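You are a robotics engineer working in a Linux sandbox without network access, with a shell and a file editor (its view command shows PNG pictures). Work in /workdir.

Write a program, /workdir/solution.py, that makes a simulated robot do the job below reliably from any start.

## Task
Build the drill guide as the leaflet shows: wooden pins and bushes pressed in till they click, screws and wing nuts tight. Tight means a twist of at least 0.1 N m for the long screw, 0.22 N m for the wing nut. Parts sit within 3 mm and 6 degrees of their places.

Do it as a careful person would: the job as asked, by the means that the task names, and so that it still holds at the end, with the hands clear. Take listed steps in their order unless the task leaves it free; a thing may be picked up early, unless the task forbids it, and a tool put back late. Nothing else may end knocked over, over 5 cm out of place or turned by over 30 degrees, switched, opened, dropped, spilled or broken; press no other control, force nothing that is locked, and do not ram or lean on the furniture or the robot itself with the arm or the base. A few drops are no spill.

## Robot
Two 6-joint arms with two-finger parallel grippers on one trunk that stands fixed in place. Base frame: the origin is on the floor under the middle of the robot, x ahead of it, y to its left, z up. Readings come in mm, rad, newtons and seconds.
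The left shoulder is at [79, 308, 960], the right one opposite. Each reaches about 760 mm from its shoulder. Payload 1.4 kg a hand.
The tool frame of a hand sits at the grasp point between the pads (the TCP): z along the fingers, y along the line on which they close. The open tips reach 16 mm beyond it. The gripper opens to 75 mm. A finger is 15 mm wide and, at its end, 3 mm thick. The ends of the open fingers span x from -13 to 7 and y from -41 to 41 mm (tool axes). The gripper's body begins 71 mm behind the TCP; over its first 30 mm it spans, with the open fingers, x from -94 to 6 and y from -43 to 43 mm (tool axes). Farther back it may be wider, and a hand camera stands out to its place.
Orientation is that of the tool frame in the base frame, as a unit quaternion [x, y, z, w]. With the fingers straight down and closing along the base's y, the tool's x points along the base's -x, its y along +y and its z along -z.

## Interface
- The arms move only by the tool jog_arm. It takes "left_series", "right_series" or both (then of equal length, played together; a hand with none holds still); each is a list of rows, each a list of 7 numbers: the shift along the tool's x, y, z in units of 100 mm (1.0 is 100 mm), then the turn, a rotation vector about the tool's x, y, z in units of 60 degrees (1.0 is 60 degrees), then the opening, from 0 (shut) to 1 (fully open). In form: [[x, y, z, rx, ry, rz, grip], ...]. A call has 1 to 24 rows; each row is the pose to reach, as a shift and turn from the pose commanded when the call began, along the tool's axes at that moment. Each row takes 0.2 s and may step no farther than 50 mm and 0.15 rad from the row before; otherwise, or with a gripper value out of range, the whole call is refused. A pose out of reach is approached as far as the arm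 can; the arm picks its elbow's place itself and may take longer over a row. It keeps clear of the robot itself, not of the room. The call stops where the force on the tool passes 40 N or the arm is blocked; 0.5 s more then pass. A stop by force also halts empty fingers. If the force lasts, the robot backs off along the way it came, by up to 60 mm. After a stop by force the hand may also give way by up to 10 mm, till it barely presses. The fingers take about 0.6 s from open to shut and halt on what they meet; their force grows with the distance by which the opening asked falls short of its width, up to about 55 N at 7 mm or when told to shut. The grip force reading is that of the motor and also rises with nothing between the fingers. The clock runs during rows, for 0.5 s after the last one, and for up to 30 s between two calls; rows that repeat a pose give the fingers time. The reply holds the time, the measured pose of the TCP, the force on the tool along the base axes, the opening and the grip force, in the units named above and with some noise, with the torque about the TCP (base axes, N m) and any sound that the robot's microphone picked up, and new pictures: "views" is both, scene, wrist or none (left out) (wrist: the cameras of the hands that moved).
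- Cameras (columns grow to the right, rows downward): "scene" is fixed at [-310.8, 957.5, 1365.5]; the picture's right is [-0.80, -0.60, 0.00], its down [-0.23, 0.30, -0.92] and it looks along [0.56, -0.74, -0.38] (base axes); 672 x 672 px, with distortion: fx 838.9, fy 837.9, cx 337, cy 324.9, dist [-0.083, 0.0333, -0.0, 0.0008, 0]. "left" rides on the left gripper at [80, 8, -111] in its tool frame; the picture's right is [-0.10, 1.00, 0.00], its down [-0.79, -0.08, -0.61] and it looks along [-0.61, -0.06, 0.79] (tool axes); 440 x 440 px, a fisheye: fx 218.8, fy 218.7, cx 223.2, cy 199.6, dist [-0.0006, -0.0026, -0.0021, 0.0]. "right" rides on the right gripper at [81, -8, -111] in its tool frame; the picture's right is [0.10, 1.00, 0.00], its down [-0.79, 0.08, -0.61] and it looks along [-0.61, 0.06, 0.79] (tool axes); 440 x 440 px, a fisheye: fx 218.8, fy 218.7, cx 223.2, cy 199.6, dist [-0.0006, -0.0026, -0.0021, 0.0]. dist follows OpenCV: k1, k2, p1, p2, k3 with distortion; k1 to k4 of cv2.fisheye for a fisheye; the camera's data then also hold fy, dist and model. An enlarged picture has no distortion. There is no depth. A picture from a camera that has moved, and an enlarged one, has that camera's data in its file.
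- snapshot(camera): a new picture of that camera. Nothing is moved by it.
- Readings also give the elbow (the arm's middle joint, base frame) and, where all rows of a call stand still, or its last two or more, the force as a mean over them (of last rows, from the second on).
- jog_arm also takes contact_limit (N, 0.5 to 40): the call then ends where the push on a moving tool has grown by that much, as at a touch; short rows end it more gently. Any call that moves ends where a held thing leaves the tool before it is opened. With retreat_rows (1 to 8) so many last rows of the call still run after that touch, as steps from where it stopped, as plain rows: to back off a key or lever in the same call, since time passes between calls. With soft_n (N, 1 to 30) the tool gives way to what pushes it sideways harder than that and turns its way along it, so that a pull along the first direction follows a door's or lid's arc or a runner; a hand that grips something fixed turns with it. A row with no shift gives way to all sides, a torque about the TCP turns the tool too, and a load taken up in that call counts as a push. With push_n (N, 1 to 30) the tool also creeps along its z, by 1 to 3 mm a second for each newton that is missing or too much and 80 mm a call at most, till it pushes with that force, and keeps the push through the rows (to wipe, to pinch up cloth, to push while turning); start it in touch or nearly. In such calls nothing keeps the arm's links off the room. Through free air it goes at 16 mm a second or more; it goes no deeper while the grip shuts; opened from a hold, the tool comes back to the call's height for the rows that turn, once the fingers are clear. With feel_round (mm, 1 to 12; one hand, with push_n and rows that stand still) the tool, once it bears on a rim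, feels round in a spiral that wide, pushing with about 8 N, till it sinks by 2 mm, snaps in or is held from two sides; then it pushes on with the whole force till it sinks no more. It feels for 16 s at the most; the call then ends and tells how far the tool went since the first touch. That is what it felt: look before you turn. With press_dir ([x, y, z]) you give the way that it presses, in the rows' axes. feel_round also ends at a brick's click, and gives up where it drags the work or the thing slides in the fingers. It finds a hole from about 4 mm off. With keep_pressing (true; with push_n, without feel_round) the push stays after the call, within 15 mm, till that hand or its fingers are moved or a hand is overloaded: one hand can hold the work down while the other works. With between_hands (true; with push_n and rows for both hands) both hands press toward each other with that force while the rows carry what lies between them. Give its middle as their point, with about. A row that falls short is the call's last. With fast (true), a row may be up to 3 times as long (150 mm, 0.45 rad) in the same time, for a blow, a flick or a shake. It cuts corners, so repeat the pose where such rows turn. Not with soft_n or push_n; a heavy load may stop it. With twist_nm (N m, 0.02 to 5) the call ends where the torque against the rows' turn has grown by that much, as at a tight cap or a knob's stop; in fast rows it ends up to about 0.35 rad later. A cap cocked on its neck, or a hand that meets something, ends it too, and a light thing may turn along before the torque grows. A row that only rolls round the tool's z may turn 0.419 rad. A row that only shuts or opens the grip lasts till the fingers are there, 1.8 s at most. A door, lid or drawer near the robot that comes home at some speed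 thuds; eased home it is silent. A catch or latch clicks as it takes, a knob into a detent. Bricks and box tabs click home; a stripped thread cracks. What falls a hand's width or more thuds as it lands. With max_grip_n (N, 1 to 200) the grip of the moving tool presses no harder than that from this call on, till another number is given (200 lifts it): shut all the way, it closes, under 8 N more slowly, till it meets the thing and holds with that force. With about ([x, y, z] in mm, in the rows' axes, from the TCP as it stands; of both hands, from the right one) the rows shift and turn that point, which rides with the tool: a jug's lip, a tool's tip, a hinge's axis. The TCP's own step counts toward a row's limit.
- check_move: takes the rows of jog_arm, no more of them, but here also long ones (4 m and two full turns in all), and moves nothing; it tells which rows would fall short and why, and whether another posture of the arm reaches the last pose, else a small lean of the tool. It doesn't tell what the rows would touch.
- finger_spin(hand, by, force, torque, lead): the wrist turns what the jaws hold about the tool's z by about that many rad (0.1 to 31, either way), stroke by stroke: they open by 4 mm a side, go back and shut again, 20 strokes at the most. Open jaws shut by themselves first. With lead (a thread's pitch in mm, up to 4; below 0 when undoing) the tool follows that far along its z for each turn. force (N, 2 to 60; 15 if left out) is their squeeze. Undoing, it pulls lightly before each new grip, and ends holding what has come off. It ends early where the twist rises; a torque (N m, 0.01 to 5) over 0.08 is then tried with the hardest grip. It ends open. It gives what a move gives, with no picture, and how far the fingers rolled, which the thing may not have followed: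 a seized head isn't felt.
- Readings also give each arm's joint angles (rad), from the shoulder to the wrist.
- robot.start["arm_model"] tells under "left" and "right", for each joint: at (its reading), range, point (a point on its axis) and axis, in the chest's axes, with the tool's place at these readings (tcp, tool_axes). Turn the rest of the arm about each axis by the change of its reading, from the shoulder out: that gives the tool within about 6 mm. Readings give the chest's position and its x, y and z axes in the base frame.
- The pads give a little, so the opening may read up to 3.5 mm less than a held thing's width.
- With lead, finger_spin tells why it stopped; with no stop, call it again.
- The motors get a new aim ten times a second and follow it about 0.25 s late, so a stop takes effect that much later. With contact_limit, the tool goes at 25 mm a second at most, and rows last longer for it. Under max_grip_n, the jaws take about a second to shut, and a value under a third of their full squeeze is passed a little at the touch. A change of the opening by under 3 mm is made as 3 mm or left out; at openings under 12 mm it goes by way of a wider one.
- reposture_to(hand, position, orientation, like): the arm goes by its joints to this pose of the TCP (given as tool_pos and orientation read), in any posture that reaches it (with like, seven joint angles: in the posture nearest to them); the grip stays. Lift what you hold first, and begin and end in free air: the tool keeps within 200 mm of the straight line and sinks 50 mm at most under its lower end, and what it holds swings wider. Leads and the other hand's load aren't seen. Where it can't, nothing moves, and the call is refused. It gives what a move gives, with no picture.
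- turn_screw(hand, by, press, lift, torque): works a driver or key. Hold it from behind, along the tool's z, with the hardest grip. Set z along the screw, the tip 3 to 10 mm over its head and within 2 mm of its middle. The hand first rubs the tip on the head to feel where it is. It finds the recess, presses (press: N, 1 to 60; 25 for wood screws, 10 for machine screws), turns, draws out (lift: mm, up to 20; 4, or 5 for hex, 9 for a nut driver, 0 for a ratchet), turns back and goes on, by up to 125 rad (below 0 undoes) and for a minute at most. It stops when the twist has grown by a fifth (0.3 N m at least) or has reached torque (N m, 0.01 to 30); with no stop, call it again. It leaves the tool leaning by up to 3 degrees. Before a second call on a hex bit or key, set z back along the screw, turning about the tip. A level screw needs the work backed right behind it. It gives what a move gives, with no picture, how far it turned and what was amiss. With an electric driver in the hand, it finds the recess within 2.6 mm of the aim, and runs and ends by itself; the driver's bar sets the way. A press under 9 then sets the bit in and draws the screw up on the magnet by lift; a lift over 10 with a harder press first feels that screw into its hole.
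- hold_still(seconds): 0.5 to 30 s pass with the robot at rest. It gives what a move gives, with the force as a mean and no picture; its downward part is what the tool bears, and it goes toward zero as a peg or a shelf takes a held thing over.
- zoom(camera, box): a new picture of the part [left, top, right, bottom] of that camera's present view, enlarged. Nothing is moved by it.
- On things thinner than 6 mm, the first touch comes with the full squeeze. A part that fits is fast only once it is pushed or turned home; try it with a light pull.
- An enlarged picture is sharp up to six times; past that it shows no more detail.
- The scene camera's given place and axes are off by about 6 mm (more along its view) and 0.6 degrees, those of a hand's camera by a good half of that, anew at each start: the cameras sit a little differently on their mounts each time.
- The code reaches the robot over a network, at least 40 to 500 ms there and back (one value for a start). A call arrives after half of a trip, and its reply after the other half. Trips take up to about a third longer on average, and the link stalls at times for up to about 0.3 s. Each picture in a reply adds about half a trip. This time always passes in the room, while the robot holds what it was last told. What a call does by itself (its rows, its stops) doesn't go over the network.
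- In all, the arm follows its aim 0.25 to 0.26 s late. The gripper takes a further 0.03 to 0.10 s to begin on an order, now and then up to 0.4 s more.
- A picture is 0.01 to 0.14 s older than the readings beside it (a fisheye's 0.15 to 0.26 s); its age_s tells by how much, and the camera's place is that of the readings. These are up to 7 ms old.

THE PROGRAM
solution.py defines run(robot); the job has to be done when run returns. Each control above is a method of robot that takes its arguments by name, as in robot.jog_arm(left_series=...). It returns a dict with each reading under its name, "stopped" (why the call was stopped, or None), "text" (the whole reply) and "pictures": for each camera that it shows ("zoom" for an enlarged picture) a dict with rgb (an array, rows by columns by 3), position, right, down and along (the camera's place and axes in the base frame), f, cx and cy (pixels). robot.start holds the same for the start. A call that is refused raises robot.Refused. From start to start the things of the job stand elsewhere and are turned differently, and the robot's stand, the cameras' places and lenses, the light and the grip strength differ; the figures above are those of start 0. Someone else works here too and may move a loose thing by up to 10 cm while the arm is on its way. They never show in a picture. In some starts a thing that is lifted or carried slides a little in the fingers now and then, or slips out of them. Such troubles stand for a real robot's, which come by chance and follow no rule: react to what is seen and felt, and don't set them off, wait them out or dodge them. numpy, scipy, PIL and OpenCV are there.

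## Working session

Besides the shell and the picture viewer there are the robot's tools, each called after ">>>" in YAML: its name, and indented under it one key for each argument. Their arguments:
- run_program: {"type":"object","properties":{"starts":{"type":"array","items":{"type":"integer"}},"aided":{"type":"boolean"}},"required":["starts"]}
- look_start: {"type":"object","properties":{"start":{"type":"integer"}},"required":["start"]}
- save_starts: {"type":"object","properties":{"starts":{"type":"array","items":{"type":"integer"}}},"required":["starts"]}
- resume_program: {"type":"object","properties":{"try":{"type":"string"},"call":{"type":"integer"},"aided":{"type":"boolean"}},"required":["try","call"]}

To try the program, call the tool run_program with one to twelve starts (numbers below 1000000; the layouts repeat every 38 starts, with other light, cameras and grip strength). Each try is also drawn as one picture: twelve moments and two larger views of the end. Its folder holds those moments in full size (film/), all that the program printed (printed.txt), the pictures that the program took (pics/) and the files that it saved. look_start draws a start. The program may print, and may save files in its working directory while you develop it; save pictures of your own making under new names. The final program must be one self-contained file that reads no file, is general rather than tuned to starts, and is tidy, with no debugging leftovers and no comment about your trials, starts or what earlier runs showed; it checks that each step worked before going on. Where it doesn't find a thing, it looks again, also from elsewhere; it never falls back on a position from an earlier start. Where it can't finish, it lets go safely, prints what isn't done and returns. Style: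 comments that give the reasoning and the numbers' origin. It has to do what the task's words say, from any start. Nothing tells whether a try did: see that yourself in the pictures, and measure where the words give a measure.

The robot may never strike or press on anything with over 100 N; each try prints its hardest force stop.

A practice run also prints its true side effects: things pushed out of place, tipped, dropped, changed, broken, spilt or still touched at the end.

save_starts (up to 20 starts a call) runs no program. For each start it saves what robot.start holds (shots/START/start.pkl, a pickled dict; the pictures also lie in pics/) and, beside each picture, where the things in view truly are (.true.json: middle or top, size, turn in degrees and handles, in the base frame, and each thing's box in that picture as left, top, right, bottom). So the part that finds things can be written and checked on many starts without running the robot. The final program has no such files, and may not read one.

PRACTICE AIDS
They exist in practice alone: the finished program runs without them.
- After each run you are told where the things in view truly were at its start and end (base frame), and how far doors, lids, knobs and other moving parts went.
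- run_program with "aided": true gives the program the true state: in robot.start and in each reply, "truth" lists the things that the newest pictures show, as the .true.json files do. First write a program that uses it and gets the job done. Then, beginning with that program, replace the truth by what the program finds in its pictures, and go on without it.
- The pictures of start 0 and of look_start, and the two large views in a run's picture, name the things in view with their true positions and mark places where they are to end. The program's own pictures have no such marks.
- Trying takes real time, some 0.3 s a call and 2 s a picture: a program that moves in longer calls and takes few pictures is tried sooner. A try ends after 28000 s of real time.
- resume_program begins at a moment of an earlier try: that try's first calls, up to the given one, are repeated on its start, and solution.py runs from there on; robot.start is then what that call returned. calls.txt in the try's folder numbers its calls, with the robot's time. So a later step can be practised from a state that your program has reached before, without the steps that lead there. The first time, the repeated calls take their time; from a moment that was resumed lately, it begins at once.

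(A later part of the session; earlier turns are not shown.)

```bash
cd /workdir && cat src/75_seating.py src/78_turning.py src/80_staging.py
```

```text
# ======================================================================================
# Setting a part into its seat
# ======================================================================================

class Seat:
    """Where a part belongs, in the board's frame.

    travel: how far it goes down after it has met the rim of its hole, or the top of its peg.
    caught: from that depth on it cannot tip out any more. early: how much sooner than at the
    bottom the hand may let go.
    """

    def __init__(self, kind, position, travel, caught, early, push=6):
        self.kind, self.local, self.travel, self.caught, self.early = kind, pose(position), travel, caught, early
        self.push, self.entered, self.depth = push, 3.5 if kind in SLABS else 1.3, travel - early + 2

    def poses(self, cell):
        """All poses in which the part is right."""
        T = cell.board.pose @ self.local
        return T @ SPINS if self.kind in ROUND or self.kind == "wing nut" else np.array(flips(self.kind, T))

    def places(self, cell, thing):
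        return Places(cell, thing, self.poses(cell), early=self.early,
                      measure=turning_strain if self.kind == "wing nut" else fine_strain)


# The leaflet's steps 2 to 10, in its order.
SEATS = ([Seat("pin", (40, y, 9), 12, 5, 2, 14) for y in (48, -48)]
         + [Seat("fence", (40, 0, 21), 32, 8, 1, 8), Seat("plate", (30, 0, 41), 12, 5, 1, 9)]
         + [Seat("screw", (40, y, 15), 38, 8, 24) for y in (80, -80)]
         + [Seat("red bush" if i % 2 else "blue bush", (17, 96 - 32 * i, 43), 10, 5, 0) for i in range(7)]
         + [Seat("stop block", (0, y, 21), 29, 14, 1) for y in (155, -155)]
         + [Seat("washer", (0, y, 41), 9, 3, 4) for y in (155, -155)]
         + [Seat("wing nut", (0, y, 43), 7, 1.5, 3) for y in (155, -155)]
         + [Seat("index pin", (41, 0, 43), 10, 4, 2)])
ON_PLATE = ("screw", "blue bush", "red bush", "index pin")


def sight_work(cell, kind, views, point, reach=7.0):
    """Fits what a part of this kind is set onto; the whole work is moved with it.

    Only what is rigid with the part's seat is fitted; all else just hides things.
    Its height is left as it is: the arm knows that better than a picture's scale tells it.
    Returns how well the pictures bear the fit out.
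    """
    rigid = ("plate",) if kind in ON_PLATE else ("board", "pin", "fence")
    members = [thing for thing in cell.things if thing.kind in rigid and (thing.seat or thing.kind == "board")]
    solid = Solid.joined([(thing.solid, inverse(members[0].pose) @ thing.pose) for thing in members])
    solid.middle = place(inverse(members[0].pose), point)
    arm = views[0].arm
    if arm.held:
        arm.held.pose = views[0].tool @ arm.hold
    cover = [(thing.solid, thing.pose) for thing in cell.things if thing not in members
             and np.linalg.norm(thing.middle - point) < thing.solid.radius + 90]
    T = search(solid, [members[0].pose], views, view_grid(views[-1], point, reach, reach / 8, 0), cover, most=200)[0]
    T, support = fit(solid, T, views, freedom((3 * X, 3 * Y), (0.012 * Z,)), max(reach / 4, 0.8), cover)
    note("work", kind, (views[-1], solid, T), support, place(T, solid.middle) - point, np.degrees(heading(T[:3, 0])))
    if support > 0.45:
        cell.move(members[0], T)
    return support


class Setting:
    """A held part on its way into its seat, where it is to lie in the pose `target`."""

    def __init__(self, cell, arm, seat, target):
        self.cell, self.arm, self.seat, self.thing = cell, arm, seat, arm.held
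        self.board = cell.board
        self.local = inverse(self.board.pose) @ target
        self.touch = 2.2 + WEIGHTS.get(seat.kind, 0)  # N

    def entry(self):
        """The part's pose where it meets the rim of its hole, or the top of its peg."""
        return shifted(self.board.pose @ self.local, self.seat.travel * Z)

    def mouth(self):
        """The tool's pose for that."""
        return self.entry() @ inverse(self.arm.hold)

    def picture(self):
        return self.arm.close_up(place(self.arm.pose() @ self.arm.hold, self.thing.solid.corners), 16)

    def first_look(self, offset):
        self.cell.travel(self.arm, shifted(self.mouth(), offset))
        views = [self.arm.snapshot()] + ([] if self.thing.kind in SLABS else [self.picture()])
        look_in_hand(self.arm, views[-1])
        sight_work(self.cell, self.thing.kind, views, self.entry()[:3, 3])

    def feel_level(self):
        """Sets the part down beside its seat, to learn where along the camera's ray it is held.

        One camera cannot tell a part that is lower from one that is nearer; a touch can.
        """
        arm, obstacles = self.arm, self.cell.obstacles()
        # Only across the ray is the part's place sure enough for it to miss the hole.
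        across = unit(np.cross((self.entry() - self.mouth() @ arm.eye())[:3, 3], Z))
        aside = max(6 * across, -6 * across, key=lambda v: obstacles.around(arm, shifted(self.mouth(), v), arm.width()))
        self.first_look(14 * Z + aside)
        beside = shifted(self.mouth(), aside)
        arm.follow(arm.line(shifted(beside, 6 * Z), 6))
        arm.trim(shifted(beside, 6 * Z), 1.5, 5)
        depth = lower(arm, beside, 10, self.touch)
        ray = (beside @ arm.hold - beside @ arm.eye())[:3, 3]
        note("felt", depth, arm.bearing() - arm.free)
        arm.hold = inverse(beside) @ shifted(beside @ arm.hold, ray / ray[2] * depth)

    def try_mouth(self):
        """Comes down on the seat from just above. Returns how deep the part goes at a light touch."""
        arm = self.arm
        if self.thing.kind in SLABS:
            # A slab would hide the pins, so it is looked at on their near side.
            self.first_look(12 * Z - 42 * self.board.pose[:3, 0])
            arm.follow(arm.line(shifted(self.mouth(), 8 * Z), 8))
        else:
            arm.follow([shifted(arm.pose(), 4 * Z), shifted(self.mouth(), 4 * Z)])
            view = self.picture()
            look_in_hand(arm, view, afresh=False)
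            sight_work(self.cell, self.thing.kind, [view], self.entry()[:3, 3], 3)
        arm.trim(shifted(self.mouth(), 4 * Z), 0.7, 5, 3)
        depth = lower(arm, self.mouth(), self.seat.depth, self.touch)
        note("hop", (arm.pose() - self.mouth())[:3, 3], depth)
        return depth

    def catch_thread(self):
        """Turns a nut on the stud's end under a light push, then tries it with a light pull."""
        arm, start, obstacles = self.arm, self.arm.pose(), self.cell.obstacles()
        stroke = [swung(start, (start @ arm.hold)[:3, 3], -Z * np.radians(STEP * i)) for i in range(24)]
        stroke[1:] = itertools.takewhile(lambda T: arm.slack(T) > 0.05 and obstacles.around(arm, T, 40) > 0, stroke[1:])
        arm.send([arm.aim_for(T, push=3) for T in stroke], twist_nm=0.4)
        end = arm.pose()
        arm.follow([shifted(end, height * Z) for height in (3, 6, 9)])  # 9 mm pull with about 3 N
        note("caught", len(stroke), (end - start)[:3, 3], (arm.pose() - end)[:3, 3], arm.bearing() - arm.free, (self.picture(),))
        if arm.pose()[2, 3] < end[2, 3] + 4:
            arm.follow([end])
            return True
        arm.follow([shifted(T, 9 * Z) for T in stroke[::-1]])
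        return False

    def set_in(self):
        """Returns whether the part has gone in so far that it cannot tip out.

        The arm is too soft to slide a part to its hole (it sticks, then jumps), so each try
        comes from above.
        """
        if self.thing.kind not in SLABS:
            self.feel_level()
        for _ in range(6):
            depth = self.try_mouth()
            if self.thing.kind == "wing nut":
                if self.catch_thread():
                    return True
                continue
            if depth > self.seat.entered:
                depth = lower(self.arm, self.mouth(), self.seat.depth, self.seat.push, touching=True)
                note("pushed", (self.arm.pose() - self.mouth())[:3, 3], depth, (self.picture(),))
            if self.seat.entered < depth < self.seat.caught:
                self.arm.wiggle(5, 9)
                depth = lower(self.arm, self.mouth(), self.seat.depth, self.seat.push, touching=True)
                note("wiggled", (self.arm.pose() - self.mouth())[:3, 3], depth, (self.picture(),))
            if depth > self.seat.caught:
                return True
        return False


def reach_for(cell, point, tip, opening, *without):
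    """The arm, and its pose, that puts a point of the tool on a point of the bench most easily."""
    obstacles, best = cell.obstacles(*without), (np.inf, None, None)
    axes = [hand_axes(yaw, lean) for yaw in range(-120, 121, 15) for lean in range(-15, 46, 5)]
    tools = np.array([pose(point - R @ tip, R) for R in axes])
    for arm in cell.arms:
        costs = strain(arm, tools)
        for i in np.argsort(costs)[:40]:
            if costs[i] < best[0]:
                best = min(best, (costs[i] + cramp(obstacles, arm, tools[i], opening), arm, tools[i]), key=lambda b: b[0])
    if best[1] is None:
        raise Trouble(f"no hand gets at the place {point.round()}")
    return best[1:]


def measure(cell, arm, thing, seat):
    """How high (mm) a part stands over its seat, and how well the picture shows it there."""
    board = cell.board
    local = inverse(board.pose) @ nearest_alike(thing.kind, board.pose @ seat.local, thing.pose)
    thing.pose = board.pose @ local
    view = arm.close_up(place(thing.pose, thing.solid.corners), 14)
    sight_work(cell, thing.kind, [view], thing.pose[:3, 3] + seat.travel * Z)
    home, cover = board.pose @ local, neighbours(cell, thing, thing.middle)
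    turns = np.radians(np.arange(-90, 90, 7.5) if thing.kind == "wing nut" else [0])
    T = search(thing.solid, [home @ flat_pose(0, 0, 0, yaw) for yaw in turns], [view], np.outer(np.arange(-2, seat.travel + 1, 0.4), Z), cover, most=200)[0]
    free = freedom((3 * Z, 0.3 * X, 0.3 * Y), (0.02 * X, 0.02 * Y, 0.05 * Z))
    thing.pose, support = fit(thing.solid, T, [view], free, 1, cover, pivot=home[:3, 3] + seat.travel * Z)
    note("high", (view, thing.solid, thing.pose), support, (thing.pose - home)[:3, 3])
    return (thing.pose - home)[2, 3], support


def press(cell, thing, seat, force):
    """Presses on a part's top with the fingertips."""
    opening, tip = 9 if "bush" in thing.kind else 0, TIP

    def top():
        return place(thing.pose, thing.solid.high[2] * Z)

    arm, T = reach_for(cell, top(), tip, opening, thing)
    arm.opening = 24
    cell.travel(arm, shifted(T, 12 * Z))
    measure(cell, arm, thing, seat)
    arm.grip(opening)
    T = shifted(T, top() - place(T, tip))
    arm.follow(arm.line(shifted(T, 3 * Z), 4))
    arm.trim(shifted(T, 3 * Z), 1.0, 5)
    lower(arm, T, 8, 2.2)
    arm.heard = ""
    for _ in range(16):
        load = arm.bearing() - arm.free
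        note("push", (arm.pose() - T)[:3, 3], load)
        if "snap" in arm.heard or load > force or arm.nudge(push=min(4, force + 1.5 - load), rows=2, wait=0):
            break
    note("pressed", (arm.close_up([top(), top() - 20 * Z], 16),))
    arm.follow([blend(arm.pose(), shifted(T, 12 * Z), share) for share in (0.3, 0.6, 1)])
    arm.grip(24)
    return measure(cell, arm, thing, seat)


# ======================================================================================
# Turning screws and nuts
# ======================================================================================

STEP = 7.5  # degrees of a stroke per row: half a turn is one call


def stroke_for(cell, thing, centre, opening, span, tip=TIP):
    """The arm and the tool poses of an easy clockwise stroke of the fingertips round a point.

    The more the hand leans, the farther it reaches, but the less of its pads is on the part.
    """
    obstacles, best = cell.obstacles(thing), (-np.inf, None, None)
    for arm, lean in itertools.product(cell.arms, (10, 16, 22, 28)):
        tools = np.array([pose(centre - R @ tip, R) for R in (hand_axes(yaw, lean) for yaw in np.arange(200, -200, -STEP))])
        slacks = arm.slack(tools)
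        free = [slack > 0.08 and obstacles.around(arm, shifted(T, 3 * Z), opening) > 0.2 for T, slack in zip(tools, slacks)]
        for first in range(len(tools)):
            count = min((free[first:] + [False]).index(False), round(span / STEP) + 1)
            worth = count - lean + 10 * min(slacks[first:first + count].min(initial=1), 0.3)
            if count > 5 and worth > best[0]:
                best = worth, arm, tools[first:first + count]
    if best[1] is None:
        raise Trouble(f"no hand can turn the {thing.kind}")
    return best[1:]


def tighten_screw(cell, thing, seat):
    """Turns a screw by its head, with the fingertips on the plate, till it will go no farther.

    The pads slip on the head at about 0.14 N m. That is over the twist that is asked and
    does the thread no harm, so the screw is tight once strokes meet 0.1 N m from their start.
    """
    under_head = place(cell.board.pose @ seat.local, 38 * Z)
    arm, tools = stroke_for(cell, thing, under_head, 20, 160)
    arm.opening = 24
    cell.travel(arm, shifted(tools[0], 20 * Z))
    height, _ = measure(cell, arm, thing, seat)
    tools = pose(place(cell.board.pose @ seat.local, 38 * Z) - under_head) @ tools
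    arm.opening = 20
    arm.follow(arm.line(shifted(tools[0], 7 * Z), 5))
    arm.trim(shifted(tools[0], 7 * Z), up=4)
    tools = pose(-Z * lower(arm, tools[0], 5, 1.8)) @ tools
    pressed, turned, stops = pose(-1.5 * Z) @ tools, 0, 0
    while stops < 3 and turned < 9 * 360:
        width = arm.grip(0)
        stopped = arm.follow(pressed[1:], wait=0, twist_nm=0.1)
        reached = int(np.argmin([gap(arm.pose(), T)[1] for T in tools]))
        note("stroke", turned, width, reached, (arm.pose() - tools[reached])[:3, 3], arm.bearing(), bool(stopped))
        turned, stops = turned + STEP * reached, (stops + 1 if stopped else 0)
        if stopped:
            arm.follow(pressed[reached:reached + 4])
        arm.grip(20)
        arm.follow(pressed[reached::-1])
        if arm.pose()[2, 3] > tools[0][2, 3] + 1:
            lower(arm, tools[0], 0.5, 1.8)
    rise(arm, 20)
    return stops >= 3 and measure(cell, arm, thing, seat)[0] < 2


def tighten_nut(cell, thing, seat):
    """Turns a wing nut down till it takes about 0.45 N m, twice what is asked.

    The fingers shut on the hub and drive the wings with their edges, which they meet 25 degrees
    past square. Where the hand cannot go back so far, shutting them turns the nut on by itself.
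    """
    board, tip = cell.board, np.array([-1.0, 0, 17])
    centre = place(board.pose @ seat.local, 5 * Z)
    arm, tools = stroke_for(cell, thing, centre, 48, 180, tip)
    span, first = STEP * (len(tools) - 1), shifted(tools[0], -centre)

    def tool(angle, height):
        axis = place(board.pose @ seat.local, (5 + height) * Z)
        return swung(shifted(first, axis), axis, -Z * np.radians(angle))

    def sweep(start, end, height):
        return [tool(angle, height) for angle in np.linspace(start, end, int(np.ceil(abs(end - start) / STEP)) + 2)[1:]]

    def turned(T):
        return (np.degrees(heading(first[:3, 1]) - heading(T[:3, 1])) + 90) % 360 - 90

    arm.opening = 50
    cell.travel(arm, tool(0, 26))
    for _ in range(20):  # the thread takes five turns
        height, support = measure(cell, arm, thing, seat)
        if support < SURE:
            raise Lost(thing, "is no longer on its stud")
        angle = np.clip((turned(thing.pose) + 110 + 45) % 180 - 45, 0, span)
        arm.follow(sweep(0, angle, height + 5))
        arm.trim(tool(angle, height), 1.2, 2, 3)
        width = arm.grip(0)
        arm.follow(sweep(angle, span, height - 0.5), wait=1, twist_nm=0.3)
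        start = angle  # DEV
        angle = turned(arm.pose())
        while arm.twist() < 0.58 and angle < span - 3:  # the roll joint's friction is 0.1 N m of that
            angle += 6
            arm.follow([tool(angle, height - 0.5)])
        tight = arm.twist() >= 0.58
        note("stroke", height, support, start, width, angle, (arm.pose() - tool(angle, height))[:3, 3], arm.bearing(), arm.twist(), arm.read("ft_torque")[2], arm.width())
        arm.follow([arm.pose()])
        arm.grip(50)
        arm.follow(sweep(turned(arm.pose()), 0, height + 8))
        if tight:
            break
    rise(arm, 20)
    return tight and measure(cell, arm, thing, seat)[0] < 2
# ======================================================================================
# Getting a part into a hand that can build it in
# ======================================================================================

# Tilts (degrees) from which a part settles upright when it is let go: at most 60 % of what would tip it.
RIGHTS_ITSELF = {"wing nut": (0, -14, 14, -28, 28), "blue bush": (0, -7, 7), "red bush": (0, -7, 7)}


def free_spots(cell, thing, avoid=()):
    """Places for a small part on the mat or on the board's near strip, and how crowded or risky each is."""
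    board = cell.board
    pieces = [place(other.pose, part) for other in cell.things if other is not thing for part in other.solid.parts
              if part is not board.solid.parts[0]] + FURNITURE + list(avoid)
    on_mat = block(np.arange(MAT_X[0] + 45, 600, 25), np.arange(MAT_Y[0] + 60, MAT_Y[1] - 30, 25), (MAT,))
    on_board = place(board.pose, block((-38,), np.arange(-100, 101, 25), (21,)))
    rooms = [distance_plan(around)[tuple(np.rint(points[:, :2] - (PLAN_X[0], PLAN_Y[0])).astype(int).T)]
             for points, around in ((on_mat, pieces + [place(board.pose, board.solid.corners)]), (on_board, pieces))]
    points, room = np.vstack([on_mat, on_board]), np.concatenate(rooms) - thing.solid.radius
    brink = np.maximum(1 - (points[:, 0] - MAT_X[0]) / 100, 0)  # what rolls off the table is gone for good
    return points[room > 8], (2 * np.maximum(1 - room / 40, 0) ** 2 + 4 * brink ** 2)[room > 8]


def upright_stands(cell, thing, seat):
    """Places where a part may stand and wait, each costed by how easily it then gets to its seat."""
    points, crowding = free_spots(cell, thing)
    goal = seat.poses(cell)[:1, :3, 3]
    costs = crowding + np.min([ease(arm, points) + ease(arm, goal, fine_strain) for arm in cell.arms], 0)
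    good = np.argsort(costs)[:60]
    poses, totals = [], []
    for tilt, yaw in itertools.product(RIGHTS_ITSELF.get(thing.kind, (0,)), range(0, 360, 30)):
        T = resting(cell, thing.kind, points[0], tilt, yaw, thing)
        poses += [shifted(T, point - points[0]) for point in points[good]]
        totals += list(costs[good] + abs(tilt) / 12)
    return Places(cell, thing, poses, totals, early=1.5 * (thing.kind == "wing nut"))


def lying_stands(cell, thing, places):
    """Places where a part may lie and wait, each costed by the grasp that then takes it to `places`.

    Its heading matters: a block has to end square to the fence, and a part that is to end
    upright has to be taken with the hand leaning far over.
    """
    points, crowding = free_spots(cell, thing)
    shape = resting(cell, thing.kind, Z * TABLE, {"screw": 86, "stop block": 0}.get(thing.kind, 90), 0, thing)
    moves = np.array([flat_pose(*(point - Z * TABLE), yaw) for point in points for yaw in np.arange(24) * np.pi / 12])
    tools, parts, widths, costs = candidates(Thing(thing.kind, shape), (0,))
    usable = np.nonzero((costs < 0.7) & (lowest_of_hand(tools, widths) > TABLE + 0.3))[0]
    onward = []
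    for arm in cell.arms:
        holds = [(i, inverse(tools[i]) @ parts[i]) for i in usable]
        holds.sort(key=lambda pair: costs[pair[0]] + places.bounds(arm, pair[1]).min())
        onward += [(arm, i, costs[i] + places.best(arm, hold, widths[i] + 6)[0]) for i, hold in holds[:10]]
    totals = np.array([cost + strain(arm, moves @ tools[i]) for arm, i, cost in onward]) + np.repeat(crowding, 24)
    fetching = np.min([ease(arm, points) + ease(arm, thing.middle[None]) for arm in cell.arms], 0)
    poses, worths = [], []
    for k in np.argsort(totals.min(0) + np.repeat(fetching, 24))[:40]:
        arm, i, _ = onward[totals[:, k].argmin()]
        worth = totals[:, k].min() + cramp(places.obstacles, arm, moves[k] @ tools[i], widths[i] + 10)
        # Rolled over it lies the same, but can be put there from another hold.
        poses += [moves[k] @ shape, moves[k] @ shape @ flat_pose(0, 0, 0, np.pi)]
        worths += [worth, worth]
    return Places(cell, thing, poses, worths)


def set_aside(cell, arm):
    """Puts the held part down wherever its hold allows: upright if that can be, else as it lay."""
    thing = arm.held
    points, crowding = free_spots(cell, thing)
    costs = crowding + ease(arm, points)
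    good, poses, totals = np.argsort(costs)[:25], [], []
    upright = [] if thing.kind in ("pin", "screw") else [(np.eye(4), 0)]
    for (T, cost), spin in itertools.product(upright + [(arm.taken_from, 3)], SPINS[::2]):
        T = let_down(cell, thing.kind, pose(points[0], spin[:3, :3] @ T[:3, :3]) @ pose(-thing.solid.middle), thing)
        poses += [shifted(T, point - points[0]) for point in points[good]]
        totals += list(costs[good] + cost)
    target = Places(cell, thing, poses, totals, early=3).best(arm, arm.hold, arm.width() + 6)[1]
    put_down(cell, arm, arm.taken_from if target is None else target, arm.width() + 12)


def plan(cell, thing, seat, moves):
    """The next move of a part: a grasp, its places, and whether they are the seat. None if there is none.

    moves: how often it has been put down already. Each time makes another one less welcome.
    """
    options, bother = [], 2.5 + 3 * moves - 2 * thing.failures

    def consider(places, extra, last=False):
        grasp = choose_grasp(cell, thing, places)
        if grasp:
            options.append((grasp.cost + extra, grasp, places, last))

    def wanting(level):
        return not options or min(option[0] for option in options) > level

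    places = seat.places(cell, thing)
    consider(places, 0, last=True)
    if thing.kind not in SLABS + ("screw", "stop block") and wanting(bother):
        places = upright_stands(cell, thing, seat)
        consider(places, bother)
        bother += 2.5
    if thing.kind not in SLABS + ("washer",) and wanting(bother + 5):
        consider(lying_stands(cell, thing, places), bother)
    note("plan", thing.kind, thing.middle, round(tilt_of(thing.pose)), [(round(float(o[0]), 1), o[1].arm.name[0], round(lean_of(o[1].pose)), o[3]) for o in options])
    return min(options, key=lambda option: option[0])[1:] if options else None


def deliver(cell, thing, seat):
    """Brings a part, by as many moves as it takes, into the fingers that will set it in.

    Returns that arm, and the pose in which it can best set the part in.
    """
    moves = 0
    for _ in range(12):
        step = plan(cell, thing, seat, moves)
        if step is None:
            raise Trouble(f"no hand gets at the {thing.kind} at {thing.middle.round()}")
        grasp, places, last = step
        if take(cell, thing, grasp):
            arm = grasp.arm
            target = places.best(arm, arm.hold if last else grasp.hold, grasp.width + 6)[1]
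            if target is None:
                set_aside(cell, arm)
            elif last:
                return arm, target
            else:
                put_down(cell, arm, target, grasp.width + 12)
            moves, thing.failures = moves + 1, 0
    raise Trouble(f"the {thing.kind} could not be taken")
```

```bash
cd /workdir && cat src/55_survey.py src/60_parts.py
```

```text
# ======================================================================================
# The survey: where the arms stand, and how their readings are off
# ======================================================================================

# Hand poses (x, y, z, yaw, lean) that between them see all the mat from some 200 mm, and
# that spread each joint over the angles at which it will work.
VIEWPOINTS = {
    "left": [(410, 330, 850, 15, 0), (500, 340, 850, -10, 22), (440, 228, 830, 90, -28), (440, 190, 870, 75, 25),
             (505, 200, 845, 0, 18), (400, 228, 825, 0, 48), (400, 170, 850, -10, -5), (470, 200, 825, -60, 45),
             (440, 200, 880, -95, -25), (510, 70, 850, -20, 20), (400, 20, 850, -25, 5), (430, -30, 825, -110, -25),
             (450, 40, 870, -80, 30), (470, -20, 870, -35, 22), (560, -40, 825, -40, 35)],
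    "right": [(400, -470, 850, -15, 0), (520, -460, 850, 0, 20), (480, -420, 825, -10, 45), (515, -340, 850, 10, 15),
              (400, -330, 850, 15, 0), (400, -250, 825, 0, 48), (440, -170, 880, -70, 30), (440, -150, 830, -90, -28),
              (400, -200, 880, 80, -15), (560, -200, 825, 20, 35), (530, -160, 870, 5, 30), (410, -90, 860, 30, 5),
              (450, -20, 870, 25, 20), (400, 60, 870, 55, 10), (440, 200, 830, 70, 35)],
}


def adjust(arms, sightings, poses):
    """Fits the arms' errors, and the flat poses of the loose things, to all sightings at once.

    A sighting is (view, name, points, pixels, normals, weights): points of the thing `name`
    (one in `poses`, the "bench" or the "hand") were seen at these pixels, measured along the
    normals. The spread of the errors is the prior. Returns the median miss in pixels.
    """
    size = len(ERROR_SPREAD)
    first = {key: i * size for i, key in enumerate(arms)}
    first.update({name: len(arms) * size + 3 * i for i, name in enumerate(poses)})
    prior = np.diag(np.r_[np.ones(len(arms) * size), np.full(3 * len(poses), 1e-6)])
    for i in range(2 * len(arms) - 2):  # both arms stand on one trunk: their feet shift alike, within 8 mm
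        prior[np.ix_([i, size + i], [i, size + i])] += (ERROR_SPREAD[i] / 8) ** 2 * np.array([[1, -1], [-1, 1]])
    nudges = [flat_pose(*step[:2], 0, step[2] / 100) for step in 0.001 * np.eye(3)]
    for _ in range(8):
        errors = np.concatenate([arm.errors / ERROR_SPREAD for arm in arms] + [np.zeros(3 * len(poses))])
        normal_matrix, gradient, misses, cameras = prior.copy(), prior @ errors, [], {}
        for view, name, points, pixels, normals, weights in sightings:
            if view not in cameras:
                varied = view.arm.errors + 0.001 * np.eye(size + 1, size, -1) * ERROR_SPREAD
                cameras[view] = [inverse((np.eye(4) if name == "hand" else view.arm.flange(view.q, view.torques, e))
                                         @ view.arm.mount @ view.arm.seat(e)) for e in varied]
            T = poses.get(name, np.eye(4))
            variants = [back @ T for back in cameras[view]] + [cameras[view][0] @ T @ nudge for nudge in nudges]
            miss, *others = (((project(view.lens, place(V, points)) - pixels) * normals).sum(1) for V in variants)
            slope = np.zeros((len(miss), len(prior)))
            slope[:, first[view.arm]:first[view.arm] + size] = (others[:size] - miss).T / 0.001
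            if name in poses:
                slope[:, first[name]:first[name] + 3] = (others[size:] - miss).T / 0.001
            trust = weights / np.sqrt(1 + (miss / 0.5) ** 2)  # a far miss is likely a mismatch
            normal_matrix += slope.T * trust @ slope
            gradient += slope.T * trust @ miss
            misses.append(miss)
        change = -np.linalg.solve(normal_matrix, gradient)
        for arm in arms:
            arm.errors = arm.errors + change[first[arm]:first[arm] + size] * ERROR_SPREAD
        for name in poses:
            x, y, yaw = change[first[name]:first[name] + 3]
            poses[name] = poses[name] @ flat_pose(x, y, 0, yaw / 100)
    return np.median(abs(np.concatenate(misses)))


def hole_sighting(view, name, holes, pixels):
    """Hole centres as a sighting: each is measured across and down the picture."""
    return (view, name, np.repeat(holes, 2, 0), np.repeat(pixels, 2, 0),
            np.tile(np.eye(2), (len(holes), 1)), np.full(2 * len(holes), 4.0))


def find_bench(cell):
    """Looks for the racks from above all tall things; that tells roughly where the arms stand."""
    arm = cell.left
    for x, y in ((400, 230), (440, 300), (350, 130), (440, 130), (350, 350)):
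        arm.follow(arm.line(pose((x, y, 965), hand_axes(0, 3)), 40), wait=3)
        view = arm.snapshot()
        found = find_pattern(view, dark_spots(view), RACK_HOLES, RACK_HOLES[0, 2], 7, yaw_limit=0.5)
        if found:
            adjust([arm], [hole_sighting(view, "bench", *found[1:])], {})
            cell.right.errors[:2] = arm.errors[:2]
            return
    raise Trouble("the racks are nowhere to be seen")


def commonest(poses):
    """The pose that most of the others agree with."""
    return max(poses, key=lambda A: sum(gap(A, B)[0] < 25 and gap(A, B)[1] < 0.2 for B in poses))


def find_slab(views, kind):
    """The rough pose of the board (pale wood) or the fence (dark wood), from a plan of its colour."""
    solid = SOLIDS[kind]
    red, green, blue = cv2.GaussianBlur(mosaic(views, MAT + 20)[0], (0, 0), 1.5).transpose(2, 0, 1)
    if kind == "board":
        likely = (red - blue > 0.12) & (red - green < 0.3) & (green > 0.1)
    else:
        likely = (red - green > 0.12) & (red - green < 0.65) & (green < 0.05)
    likely = cv2.resize((likely & (PLAN_Y < 330)).astype(np.float32), None, fx=0.5, fy=0.5, interpolation=cv2.INTER_AREA)
    x, y = np.mgrid[-200:201:2, -200:201:2]
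    best = []
    for yaw in np.radians(np.arange(-45, 45, 1.5)):
        beyond = np.maximum(abs(x * np.cos(yaw) + y * np.sin(yaw)) - solid.high[0],
                            abs(y * np.cos(yaw) - x * np.sin(yaw)) - solid.high[1])
        template = np.where(beyond < 0, 1, np.where(beyond < 14, -0.8, 0)).astype(np.float32)
        score = cv2.filter2D(likely, -1, template, borderType=cv2.BORDER_CONSTANT) / (beyond < 0).sum()
        i, j = np.unravel_index(score.argmax(), score.shape)
        best.append((score[i, j], PLAN_X[2 * i], PLAN_Y[2 * j], MAT, yaw))
    return flat_pose(*max(best)[1:]) if max(best)[0] > 0.3 else None


def edge_sightings(view, poses, rough):
    """Matches the edges of all big things. rough: first shift the whole scene onto the picture."""
    solids = {"bench": (BENCH, np.eye(4)), **{name: (SOLIDS[name], T) for name, T in poses.items()}}
    offset = np.eye(4)
    if rough:
        scene = Solid.joined(solids.values())
        scene.middle = view.eye + 180 * view.pose[:3, 2]
        offset = search(scene, [offset], [view], grid(24, 2, *view.pose[:3, :2].T), most=400)[0]
        offset = fit(scene, offset, [view], freedom(4 * np.eye(3), 0.02 * np.eye(3)), 4)[0]
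    sightings = []
    for name, (solid, T) in solids.items():
        cover = [(other, offset @ there) for other, there in solids.values() if other is not solid]
        points, normals = visible_edges(solid, offset @ T, view, cover, 400)
        near = view.scale(place(T, points)) > 0.6
        points, normals = points[near], normals[near]
        if len(points) >= 8:
            pixels = view.pixels(place(offset @ T, points))
            way, worth = nearest_edges(view, pixels, normals, 1.5)
            sightings.append((view, name, points, pixels + way[:, None] * normals, normals, 0.7 * worth ** 2))
    return sightings


def finger_sightings(arm):
    """The fingertips at two openings: the known way between them tells how far off they are."""
    sightings, offset = [], np.eye(4)
    for opening in (14, 45, 75):
        # Their rounded corners make the tips look shorter than they are.
        tips = Solid([piece - (0.7, 0, 2.5) for piece in finger_pieces(arm.grip(opening))[::3]], spacing=0.6)
        tips.samples = tips.samples[tips.samples[:, 2] > -6]
        view = arm.close_up(place(arm.pose(), tips.samples[:, :3]), 8)
        T = search(tips, [view.tool @ offset], [view], grid(2 if sightings else 10, 0.7, *view.pose[:3, :2].T), None)[0]
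        T, support = fit(tips, T, [view], freedom(4 * np.eye(3)), 2, None)
        if support < 0.4:
            raise Trouble(f"the {arm.name} camera does not show its fingertips")
        offset = inverse(view.tool) @ T
        points, normals = visible_edges(tips, T, view, None)
        pixels = view.pixels(place(T, points))
        way, worth = nearest_edges(view, pixels, normals, 1.5)
        sightings.append((view, "hand", points, pixels + way[:, None] * normals, normals, worth ** 2))
    return sightings


def survey(cell):
    """Takes pictures all over the mat, and of the fingertips against the pale board."""
    find_bench(cell)
    views, fingers = [], []
    for arm in cell.arms:
        for viewpoint in VIEWPOINTS[arm.name]:
            T = cell.viewpoint(arm, *viewpoint)
            if T is not None:
                cell.travel(arm, T)
                views.append(arm.snapshot())
        cell.travel(arm, cell.viewpoint(arm, 500, 60 * arm.side - 112, 850, -25 * arm.side, 15))
        fingers += finger_sightings(arm)
    return views, fingers


def calibrate(cell, views, fingers):
    """Calibrates both arms: first on the patterns of holes, then on all edges of the big things.

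    Returns the poses of board, fence and plate.
    """
    sightings, plates = [], []
    for view in views:
        spots = dark_spots(view)
        racks = find_pattern(view, spots, RACK_HOLES, RACK_HOLES[0, 2], 7, yaw_limit=0.3)
        plate = find_pattern(view, spots, PLATE_HOLES, MAT + 12, 9)
        if racks and np.linalg.norm(place(racks[0], RACK_HOLES[5, :3]) - RACK_HOLES[5, :3]) < 60:
            sightings.append(hole_sighting(view, "bench", *racks[1:]))
        if plate:
            sightings.append(hole_sighting(view, "plate", *plate[1:]))
            plates.append(plate[0])
    poses = {"plate": commonest(plates)} if plates else {}
    adjust(cell.arms, sightings + fingers, poses)
    for view in views:
        view.update()
    for kind in ("board", "fence"):
        T = find_slab(views, kind)
        if T is not None:
            guesses = [T @ flat_pose(0, 0, 0, yaw) for yaw in np.radians(np.arange(-5, 5.1, 1))]
            T = search(SOLIDS[kind], guesses, views, grid(16, 2), most=200)[0]
            poses[kind] = fit(SOLIDS[kind], T, views, freedom((5 * X, 5 * Y), (0.03 * Z,)), 3)[0]
    for rough in (True, True, False, False):
        sightings = [sighting for view in views for sighting in edge_sightings(view, poses, rough)]
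        miss = adjust(cell.arms, sightings + fingers, poses)
        for view in views:
            view.update()
    return poses, miss, sightings


# ======================================================================================
# Finding the loose parts
# ======================================================================================

# The tilts (degrees from upright) at which each kind can rest: on an end, on its side,
# on head and tip, or leaning on something.
TILTS = {
    "blue bush": (0, 25, 48, 72, 90, 180), "red bush": (0, 25, 48, 72, 90, 180),
    "index pin": (0, 30, 55, 75, 90, 180), "screw": (86, 70, 100), "pin": (90, 0),
    "wing nut": (90, 0, 60, 115), "stop block": (0,), "washer": (0,), "fence": (0,), "plate": (0,),
}
PAINTED = {"blue bush", "red bush", "index pin", "stop block"}
ROUND = {"blue bush", "red bush", "index pin", "screw", "pin", "washer"}


def floor_at(cell, points, *without):
    """The height of what lies under each point: table, mat, or a slab lying on the mat."""
    on_mat = (points[:, 0] > MAT_X[0]) & (points[:, 1] > MAT_Y[0]) & (points[:, 1] < MAT_Y[1])
    height = np.where(on_mat, MAT, TABLE)
    for thing in cell.things:
        if thing.kind in ("board", "fence", "plate") and thing not in without:
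            corners = thing.solid.parts[0]
            local = place(inverse(thing.pose), points)
            top = thing.pose[2, 3] + corners[:, 2].max()
            above = (abs(local[:, :2]) < corners[:, :2].max(0)).all(1) & (points[:, 2] > top - 6)
            height = np.where(above, np.maximum(height, top), height)
    return height


def let_down(cell, kind, T, *without):
    """A part's pose moved straight up or down till it touches what it lies on."""
    for x, y, z in WASHER_PLACES:
        if kind == "washer" and np.hypot(T[0, 3] - x, T[1, 3] - y) < 14:
            return shifted(T, Z * (z - T[2, 3]))
    floor = floor_at(cell, place(T, SOLIDS[kind].middle[None]), *without)[0]
    return shifted(T, Z * (floor - place(T, SOLIDS[kind].corners)[:, 2].min()))


def resting(cell, kind, middle, tilt, yaw, *without, roll=0):
    """A part rolled about its z axis, tilted about its y axis, turned (degrees), and let down at a place."""
    axes = Rotation.from_euler("ZYZ", (yaw, tilt, roll), degrees=True).as_matrix()
    return let_down(cell, kind, pose(middle, axes) @ pose(-SOLIDS[kind].middle), *without)


def rest_poses(cell, kind, middle, *without):
    """All the ways in which a part may rest about a place."""
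    step = {"screw": 5, "stop block": 6}.get(kind, 15)
    poses = []
    for tilt in TILTS[kind]:
        level = tilt % 180 == 0
        yaws = [0] if level and kind in ROUND else range(0, 180 if level else 360, step)
        rolls = (0, -18, 18) if (kind, tilt) == ("wing nut", 90) else (0,)  # it rolls till a wing touches
        poses += [resting(cell, kind, middle, tilt, yaw, *without, roll=roll) for yaw in yaws for roll in rolls]
    return poses


def tilt_of(T):
    return np.degrees(np.arccos(np.clip(T[2, 2], -1, 1)))


def resting_freedom(kind, T, rays):
    """How a resting part's pose is uncertain. Along the rays it may move to make up for its size."""
    turns = [] if kind in ROUND else [0.15 * Z]
    if 10 < tilt_of(T) < 170:
        tipping = unit(np.cross(Z, T[:3, 2]))
        turns = [0.15 * Z, 0.1 * tipping] if kind in ROUND else [0.15 * Z, 0.01 * tipping, 0.03 * T[:3, 2]]
    return freedom((4 * X, 4 * Y, *rays), turns)


def neighbours(cell, thing, middle, reach=70):
    """What may hide a part at this place, for `cover`."""
    near = [other for other in cell.things if other is not thing
            and np.linalg.norm(other.middle - middle) < other.solid.radius + reach]
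    return [(other.solid, other.pose) for other in near] + [(RACK_SHAPES, np.eye(4))]


def painted(kind, logs, glare=0.0):
    """Where colours (logarithms of red, green and blue) are those of a kind's paint or wood."""
    red, green, blue = np.moveaxis(logs, -1, 0)
    return {"blue bush": np.minimum(blue - red - 0.45, blue - green - 0.15),
            "index pin": np.minimum(green - blue - 0.65, 0.4 - red + green),
            "pin": np.minimum(red - blue - 0.25, green)}.get(kind, red - green - 0.55) > -glare


def sureness(kind, T, support, views, cover):
    """0 to 1: the support of a pose, less where little of the part shows or its colour is missing."""
    solid, shares, colours = SOLIDS[kind], [], []
    for view in views:
        edges = solid.edges(place(inverse(T), view.eye))[0]
        shares.append(len(visible_edges(solid, T, view, cover, len(edges) + 1)[0]) / len(edges))
        if kind in PAINTED:
            head = solid.parts[-1]
            points = place(T, np.vstack([head.mean(0) + (head - head.mean(0)) * (s, s, 0.9) for s in (0.55, 0.85)]))
            seen = view.shows(points) & ~screened(place(inverse(T), points), place(inverse(T), view.eye), solid.pieces[:-1])
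            for other, there in cover:
                seen &= ~screened(place(inverse(there), points), place(inverse(there), view.eye), other.pieces)
            columns, rows = np.rint(view.pixels(points[seen])).astype(int).T
            colours += list(painted(kind, np.log(view.rgb[rows, columns] + 8.0), glare=0.25))
    colour = np.sum(colours) / (len(colours) + 1) if kind in PAINTED else 1
    return support * np.sqrt(min(np.mean(shares) / 0.8, 1)) * min(0.15 + colour, 1)


def recognise(cell, kind, middle, views, shifts, thing=None):
    """The rest pose near a place that the pictures bear out best, and how sure that is."""
    solid, cover = SOLIDS[kind], neighbours(cell, thing, middle)
    others = cell.obstacles(thing)

    def refined(T):
        # A part's size in a picture is a poor guide to its range (3 % are 4 mm): what it rests on tells that.
        ray = unit(sum(unit(middle - view.eye) for view in views))
        T, support = fit(solid, T, views, resting_freedom(kind, T, [ray]), 2, cover)
        if 0.5 < tilt_of(T) < 12:  # nothing rests at so slight a tilt
            return refined(let_down(cell, kind, swung(T, place(T, solid.middle), np.cross(T[:3, 2], Z)), thing))
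        farther = (let_down(cell, kind, T, thing) - T)[2, 3] / ray[2]
        rests = shifted(T, ray * farther)
        # The camera's place is good to some 3 mm, so the part may seem that far inside something.
        inside = max(-others.clearance(place(rests, solid.skin)) - 3, 0)
        balanced = kind == "wing nut" and abs(T[2, 1]) < 0.15 and tilt_of(T) > 75  # level wings are rare
        return rests, sureness(kind, T, support, views, cover) - 0.08 * inside - 0.03 * max(abs(farther) - 6, 0) - 0.04 * balanced

    guesses = search(solid, rest_poses(cell, kind, middle, thing), views, shifts, cover, keep=12)
    if thing:
        guesses += search(solid, [let_down(cell, kind, thing.pose, thing)], views, shifts, cover)
    return max(map(refined, guesses), key=lambda result: result[1])


def peaks(values, spacing, least, most):
    """The highest values of a plan, a spacing apart, with their places."""
    values, found = values.copy(), []
    while len(found) < most and values.max() > least:
        i, j = np.unravel_index(values.argmax(), values.shape)
        found.append((values[i, j], np.array([PLAN_X[i], PLAN_Y[j], MAT + 10])))
        cv2.circle(values, (int(j), int(i)), spacing, 0, -1)
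    return found


def disc(size):
    return cv2.getStructuringElement(cv2.MORPH_ELLIPSE, (size, size))


def gleams(plan, seen):
    """0 to 1 for bare metal: it is bluer than the mat, and has narrow highlights, as no shadow has."""
    # What runs on for 70 mm along x or y is the mat's edge or grain, so it is taken away.
    odd = [plan - median_filter(plan[::2, ::2], size).repeat(2, 0).repeat(2, 1)[:, :len(PLAN_Y)]
           for size in ((35, 1, 1), (1, 35, 1))]
    hue = np.min([cv2.GaussianBlur(d @ (-0.4, -0.6, 1), (0, 0), 0.8) for d in odd], 0)
    narrow = cv2.morphologyEx(np.float32(np.where(seen, plan[..., 1], 3)), cv2.MORPH_TOPHAT, disc(9))
    highlight = np.min([narrow] + [abs(d[..., 1]) for d in odd], 0)
    seen = seen & (PLAN_X[:, None] > MAT_X[0] + 1) & (PLAN_Y > MAT_Y[0] + 3) & (plan @ (-1, 0, 1) < 0.5)
    return np.float32(np.clip(np.maximum(hue, 0) / 0.07 + highlight / 0.3 - 0.2, 0, 1) * seen)


def likely_places(cell, kind, views, most):
    """Where a plan shows the colour of this kind or, for bare metal, a gleam of its shape."""
    known = [place(thing.pose, part) for thing in cell.things for part in thing.solid.parts]
    plan, seen = mosaic(views, MAT + (4 if kind == "screw" else 10), known + FURNITURE)
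    if kind in ("wing nut", "washer"):
        return peaks(cv2.GaussianBlur(gleams(plan, seen), (0, 0), 7), 28, 0.15, most)
    if kind == "screw":
        values, streaks = gleams(plan, seen), []
        x, y = np.mgrid[-20:21, -20:21]
        for yaw in np.radians(np.arange(0, 180, 12)):
            along, across = abs(x * np.cos(yaw) + y * np.sin(yaw)), abs(y * np.cos(yaw) - x * np.sin(yaw))
            bar, flanks = (along < 17) & (across < 2.6), (along < 14) & (across > 6) & (across < 12)
            streaks.append(cv2.filter2D(values, -1, np.float32(bar / bar.sum() - 1.5 * flanks / flanks.sum())))
        return peaks(np.max(streaks, 0), 22, 0.12, most)
    colour = painted(kind, plan)
    # Stop blocks and red bushes differ in size: only a block, its hole filled, holds a 31 mm disc.
    wide = cv2.morphologyEx(np.uint8(binary_fill_holes(colour)), cv2.MORPH_OPEN, disc(31))
    colour = wide if kind == "stop block" else colour & (cv2.dilate(wide, disc(25)) == 0)
    size = 12 if kind == "stop block" else 5
    return peaks(cv2.GaussianBlur(np.float32(colour), (0, 0), size), 3 * size, 0.2, most)


def best_views(views, point, count=3):
    around = point + circle(12, 0, count=6)
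    merit = [view.shows(around).mean() ** 2 * view.scale(point) * unit(view.eye - point)[2] for view in views]
    return [views[i] for i in np.argsort(merit)[::-1][:count] if merit[i] > 0.6 * max(merit) > 0]


def find_parts(cell, kind, count, views):
    """Up to `count` parts of a kind that the cell does not know of yet, the clearest first."""
    found = []
    for likeness, middle in likely_places(cell, kind, views, count + 3):
        chosen = best_views(views, middle)
        if chosen:
            T, support = recognise(cell, kind, middle, chosen, grid(10, 1.5))
            found.append((likeness * support, T))
    things = []
    for _, T in sorted(found, key=lambda result: -result[0]):
        thing = Thing(kind, T)
        if all(np.linalg.norm(thing.middle - other.middle) > 14 for other in things + cell.things):
            things.append(thing)
    return things[:count]
```

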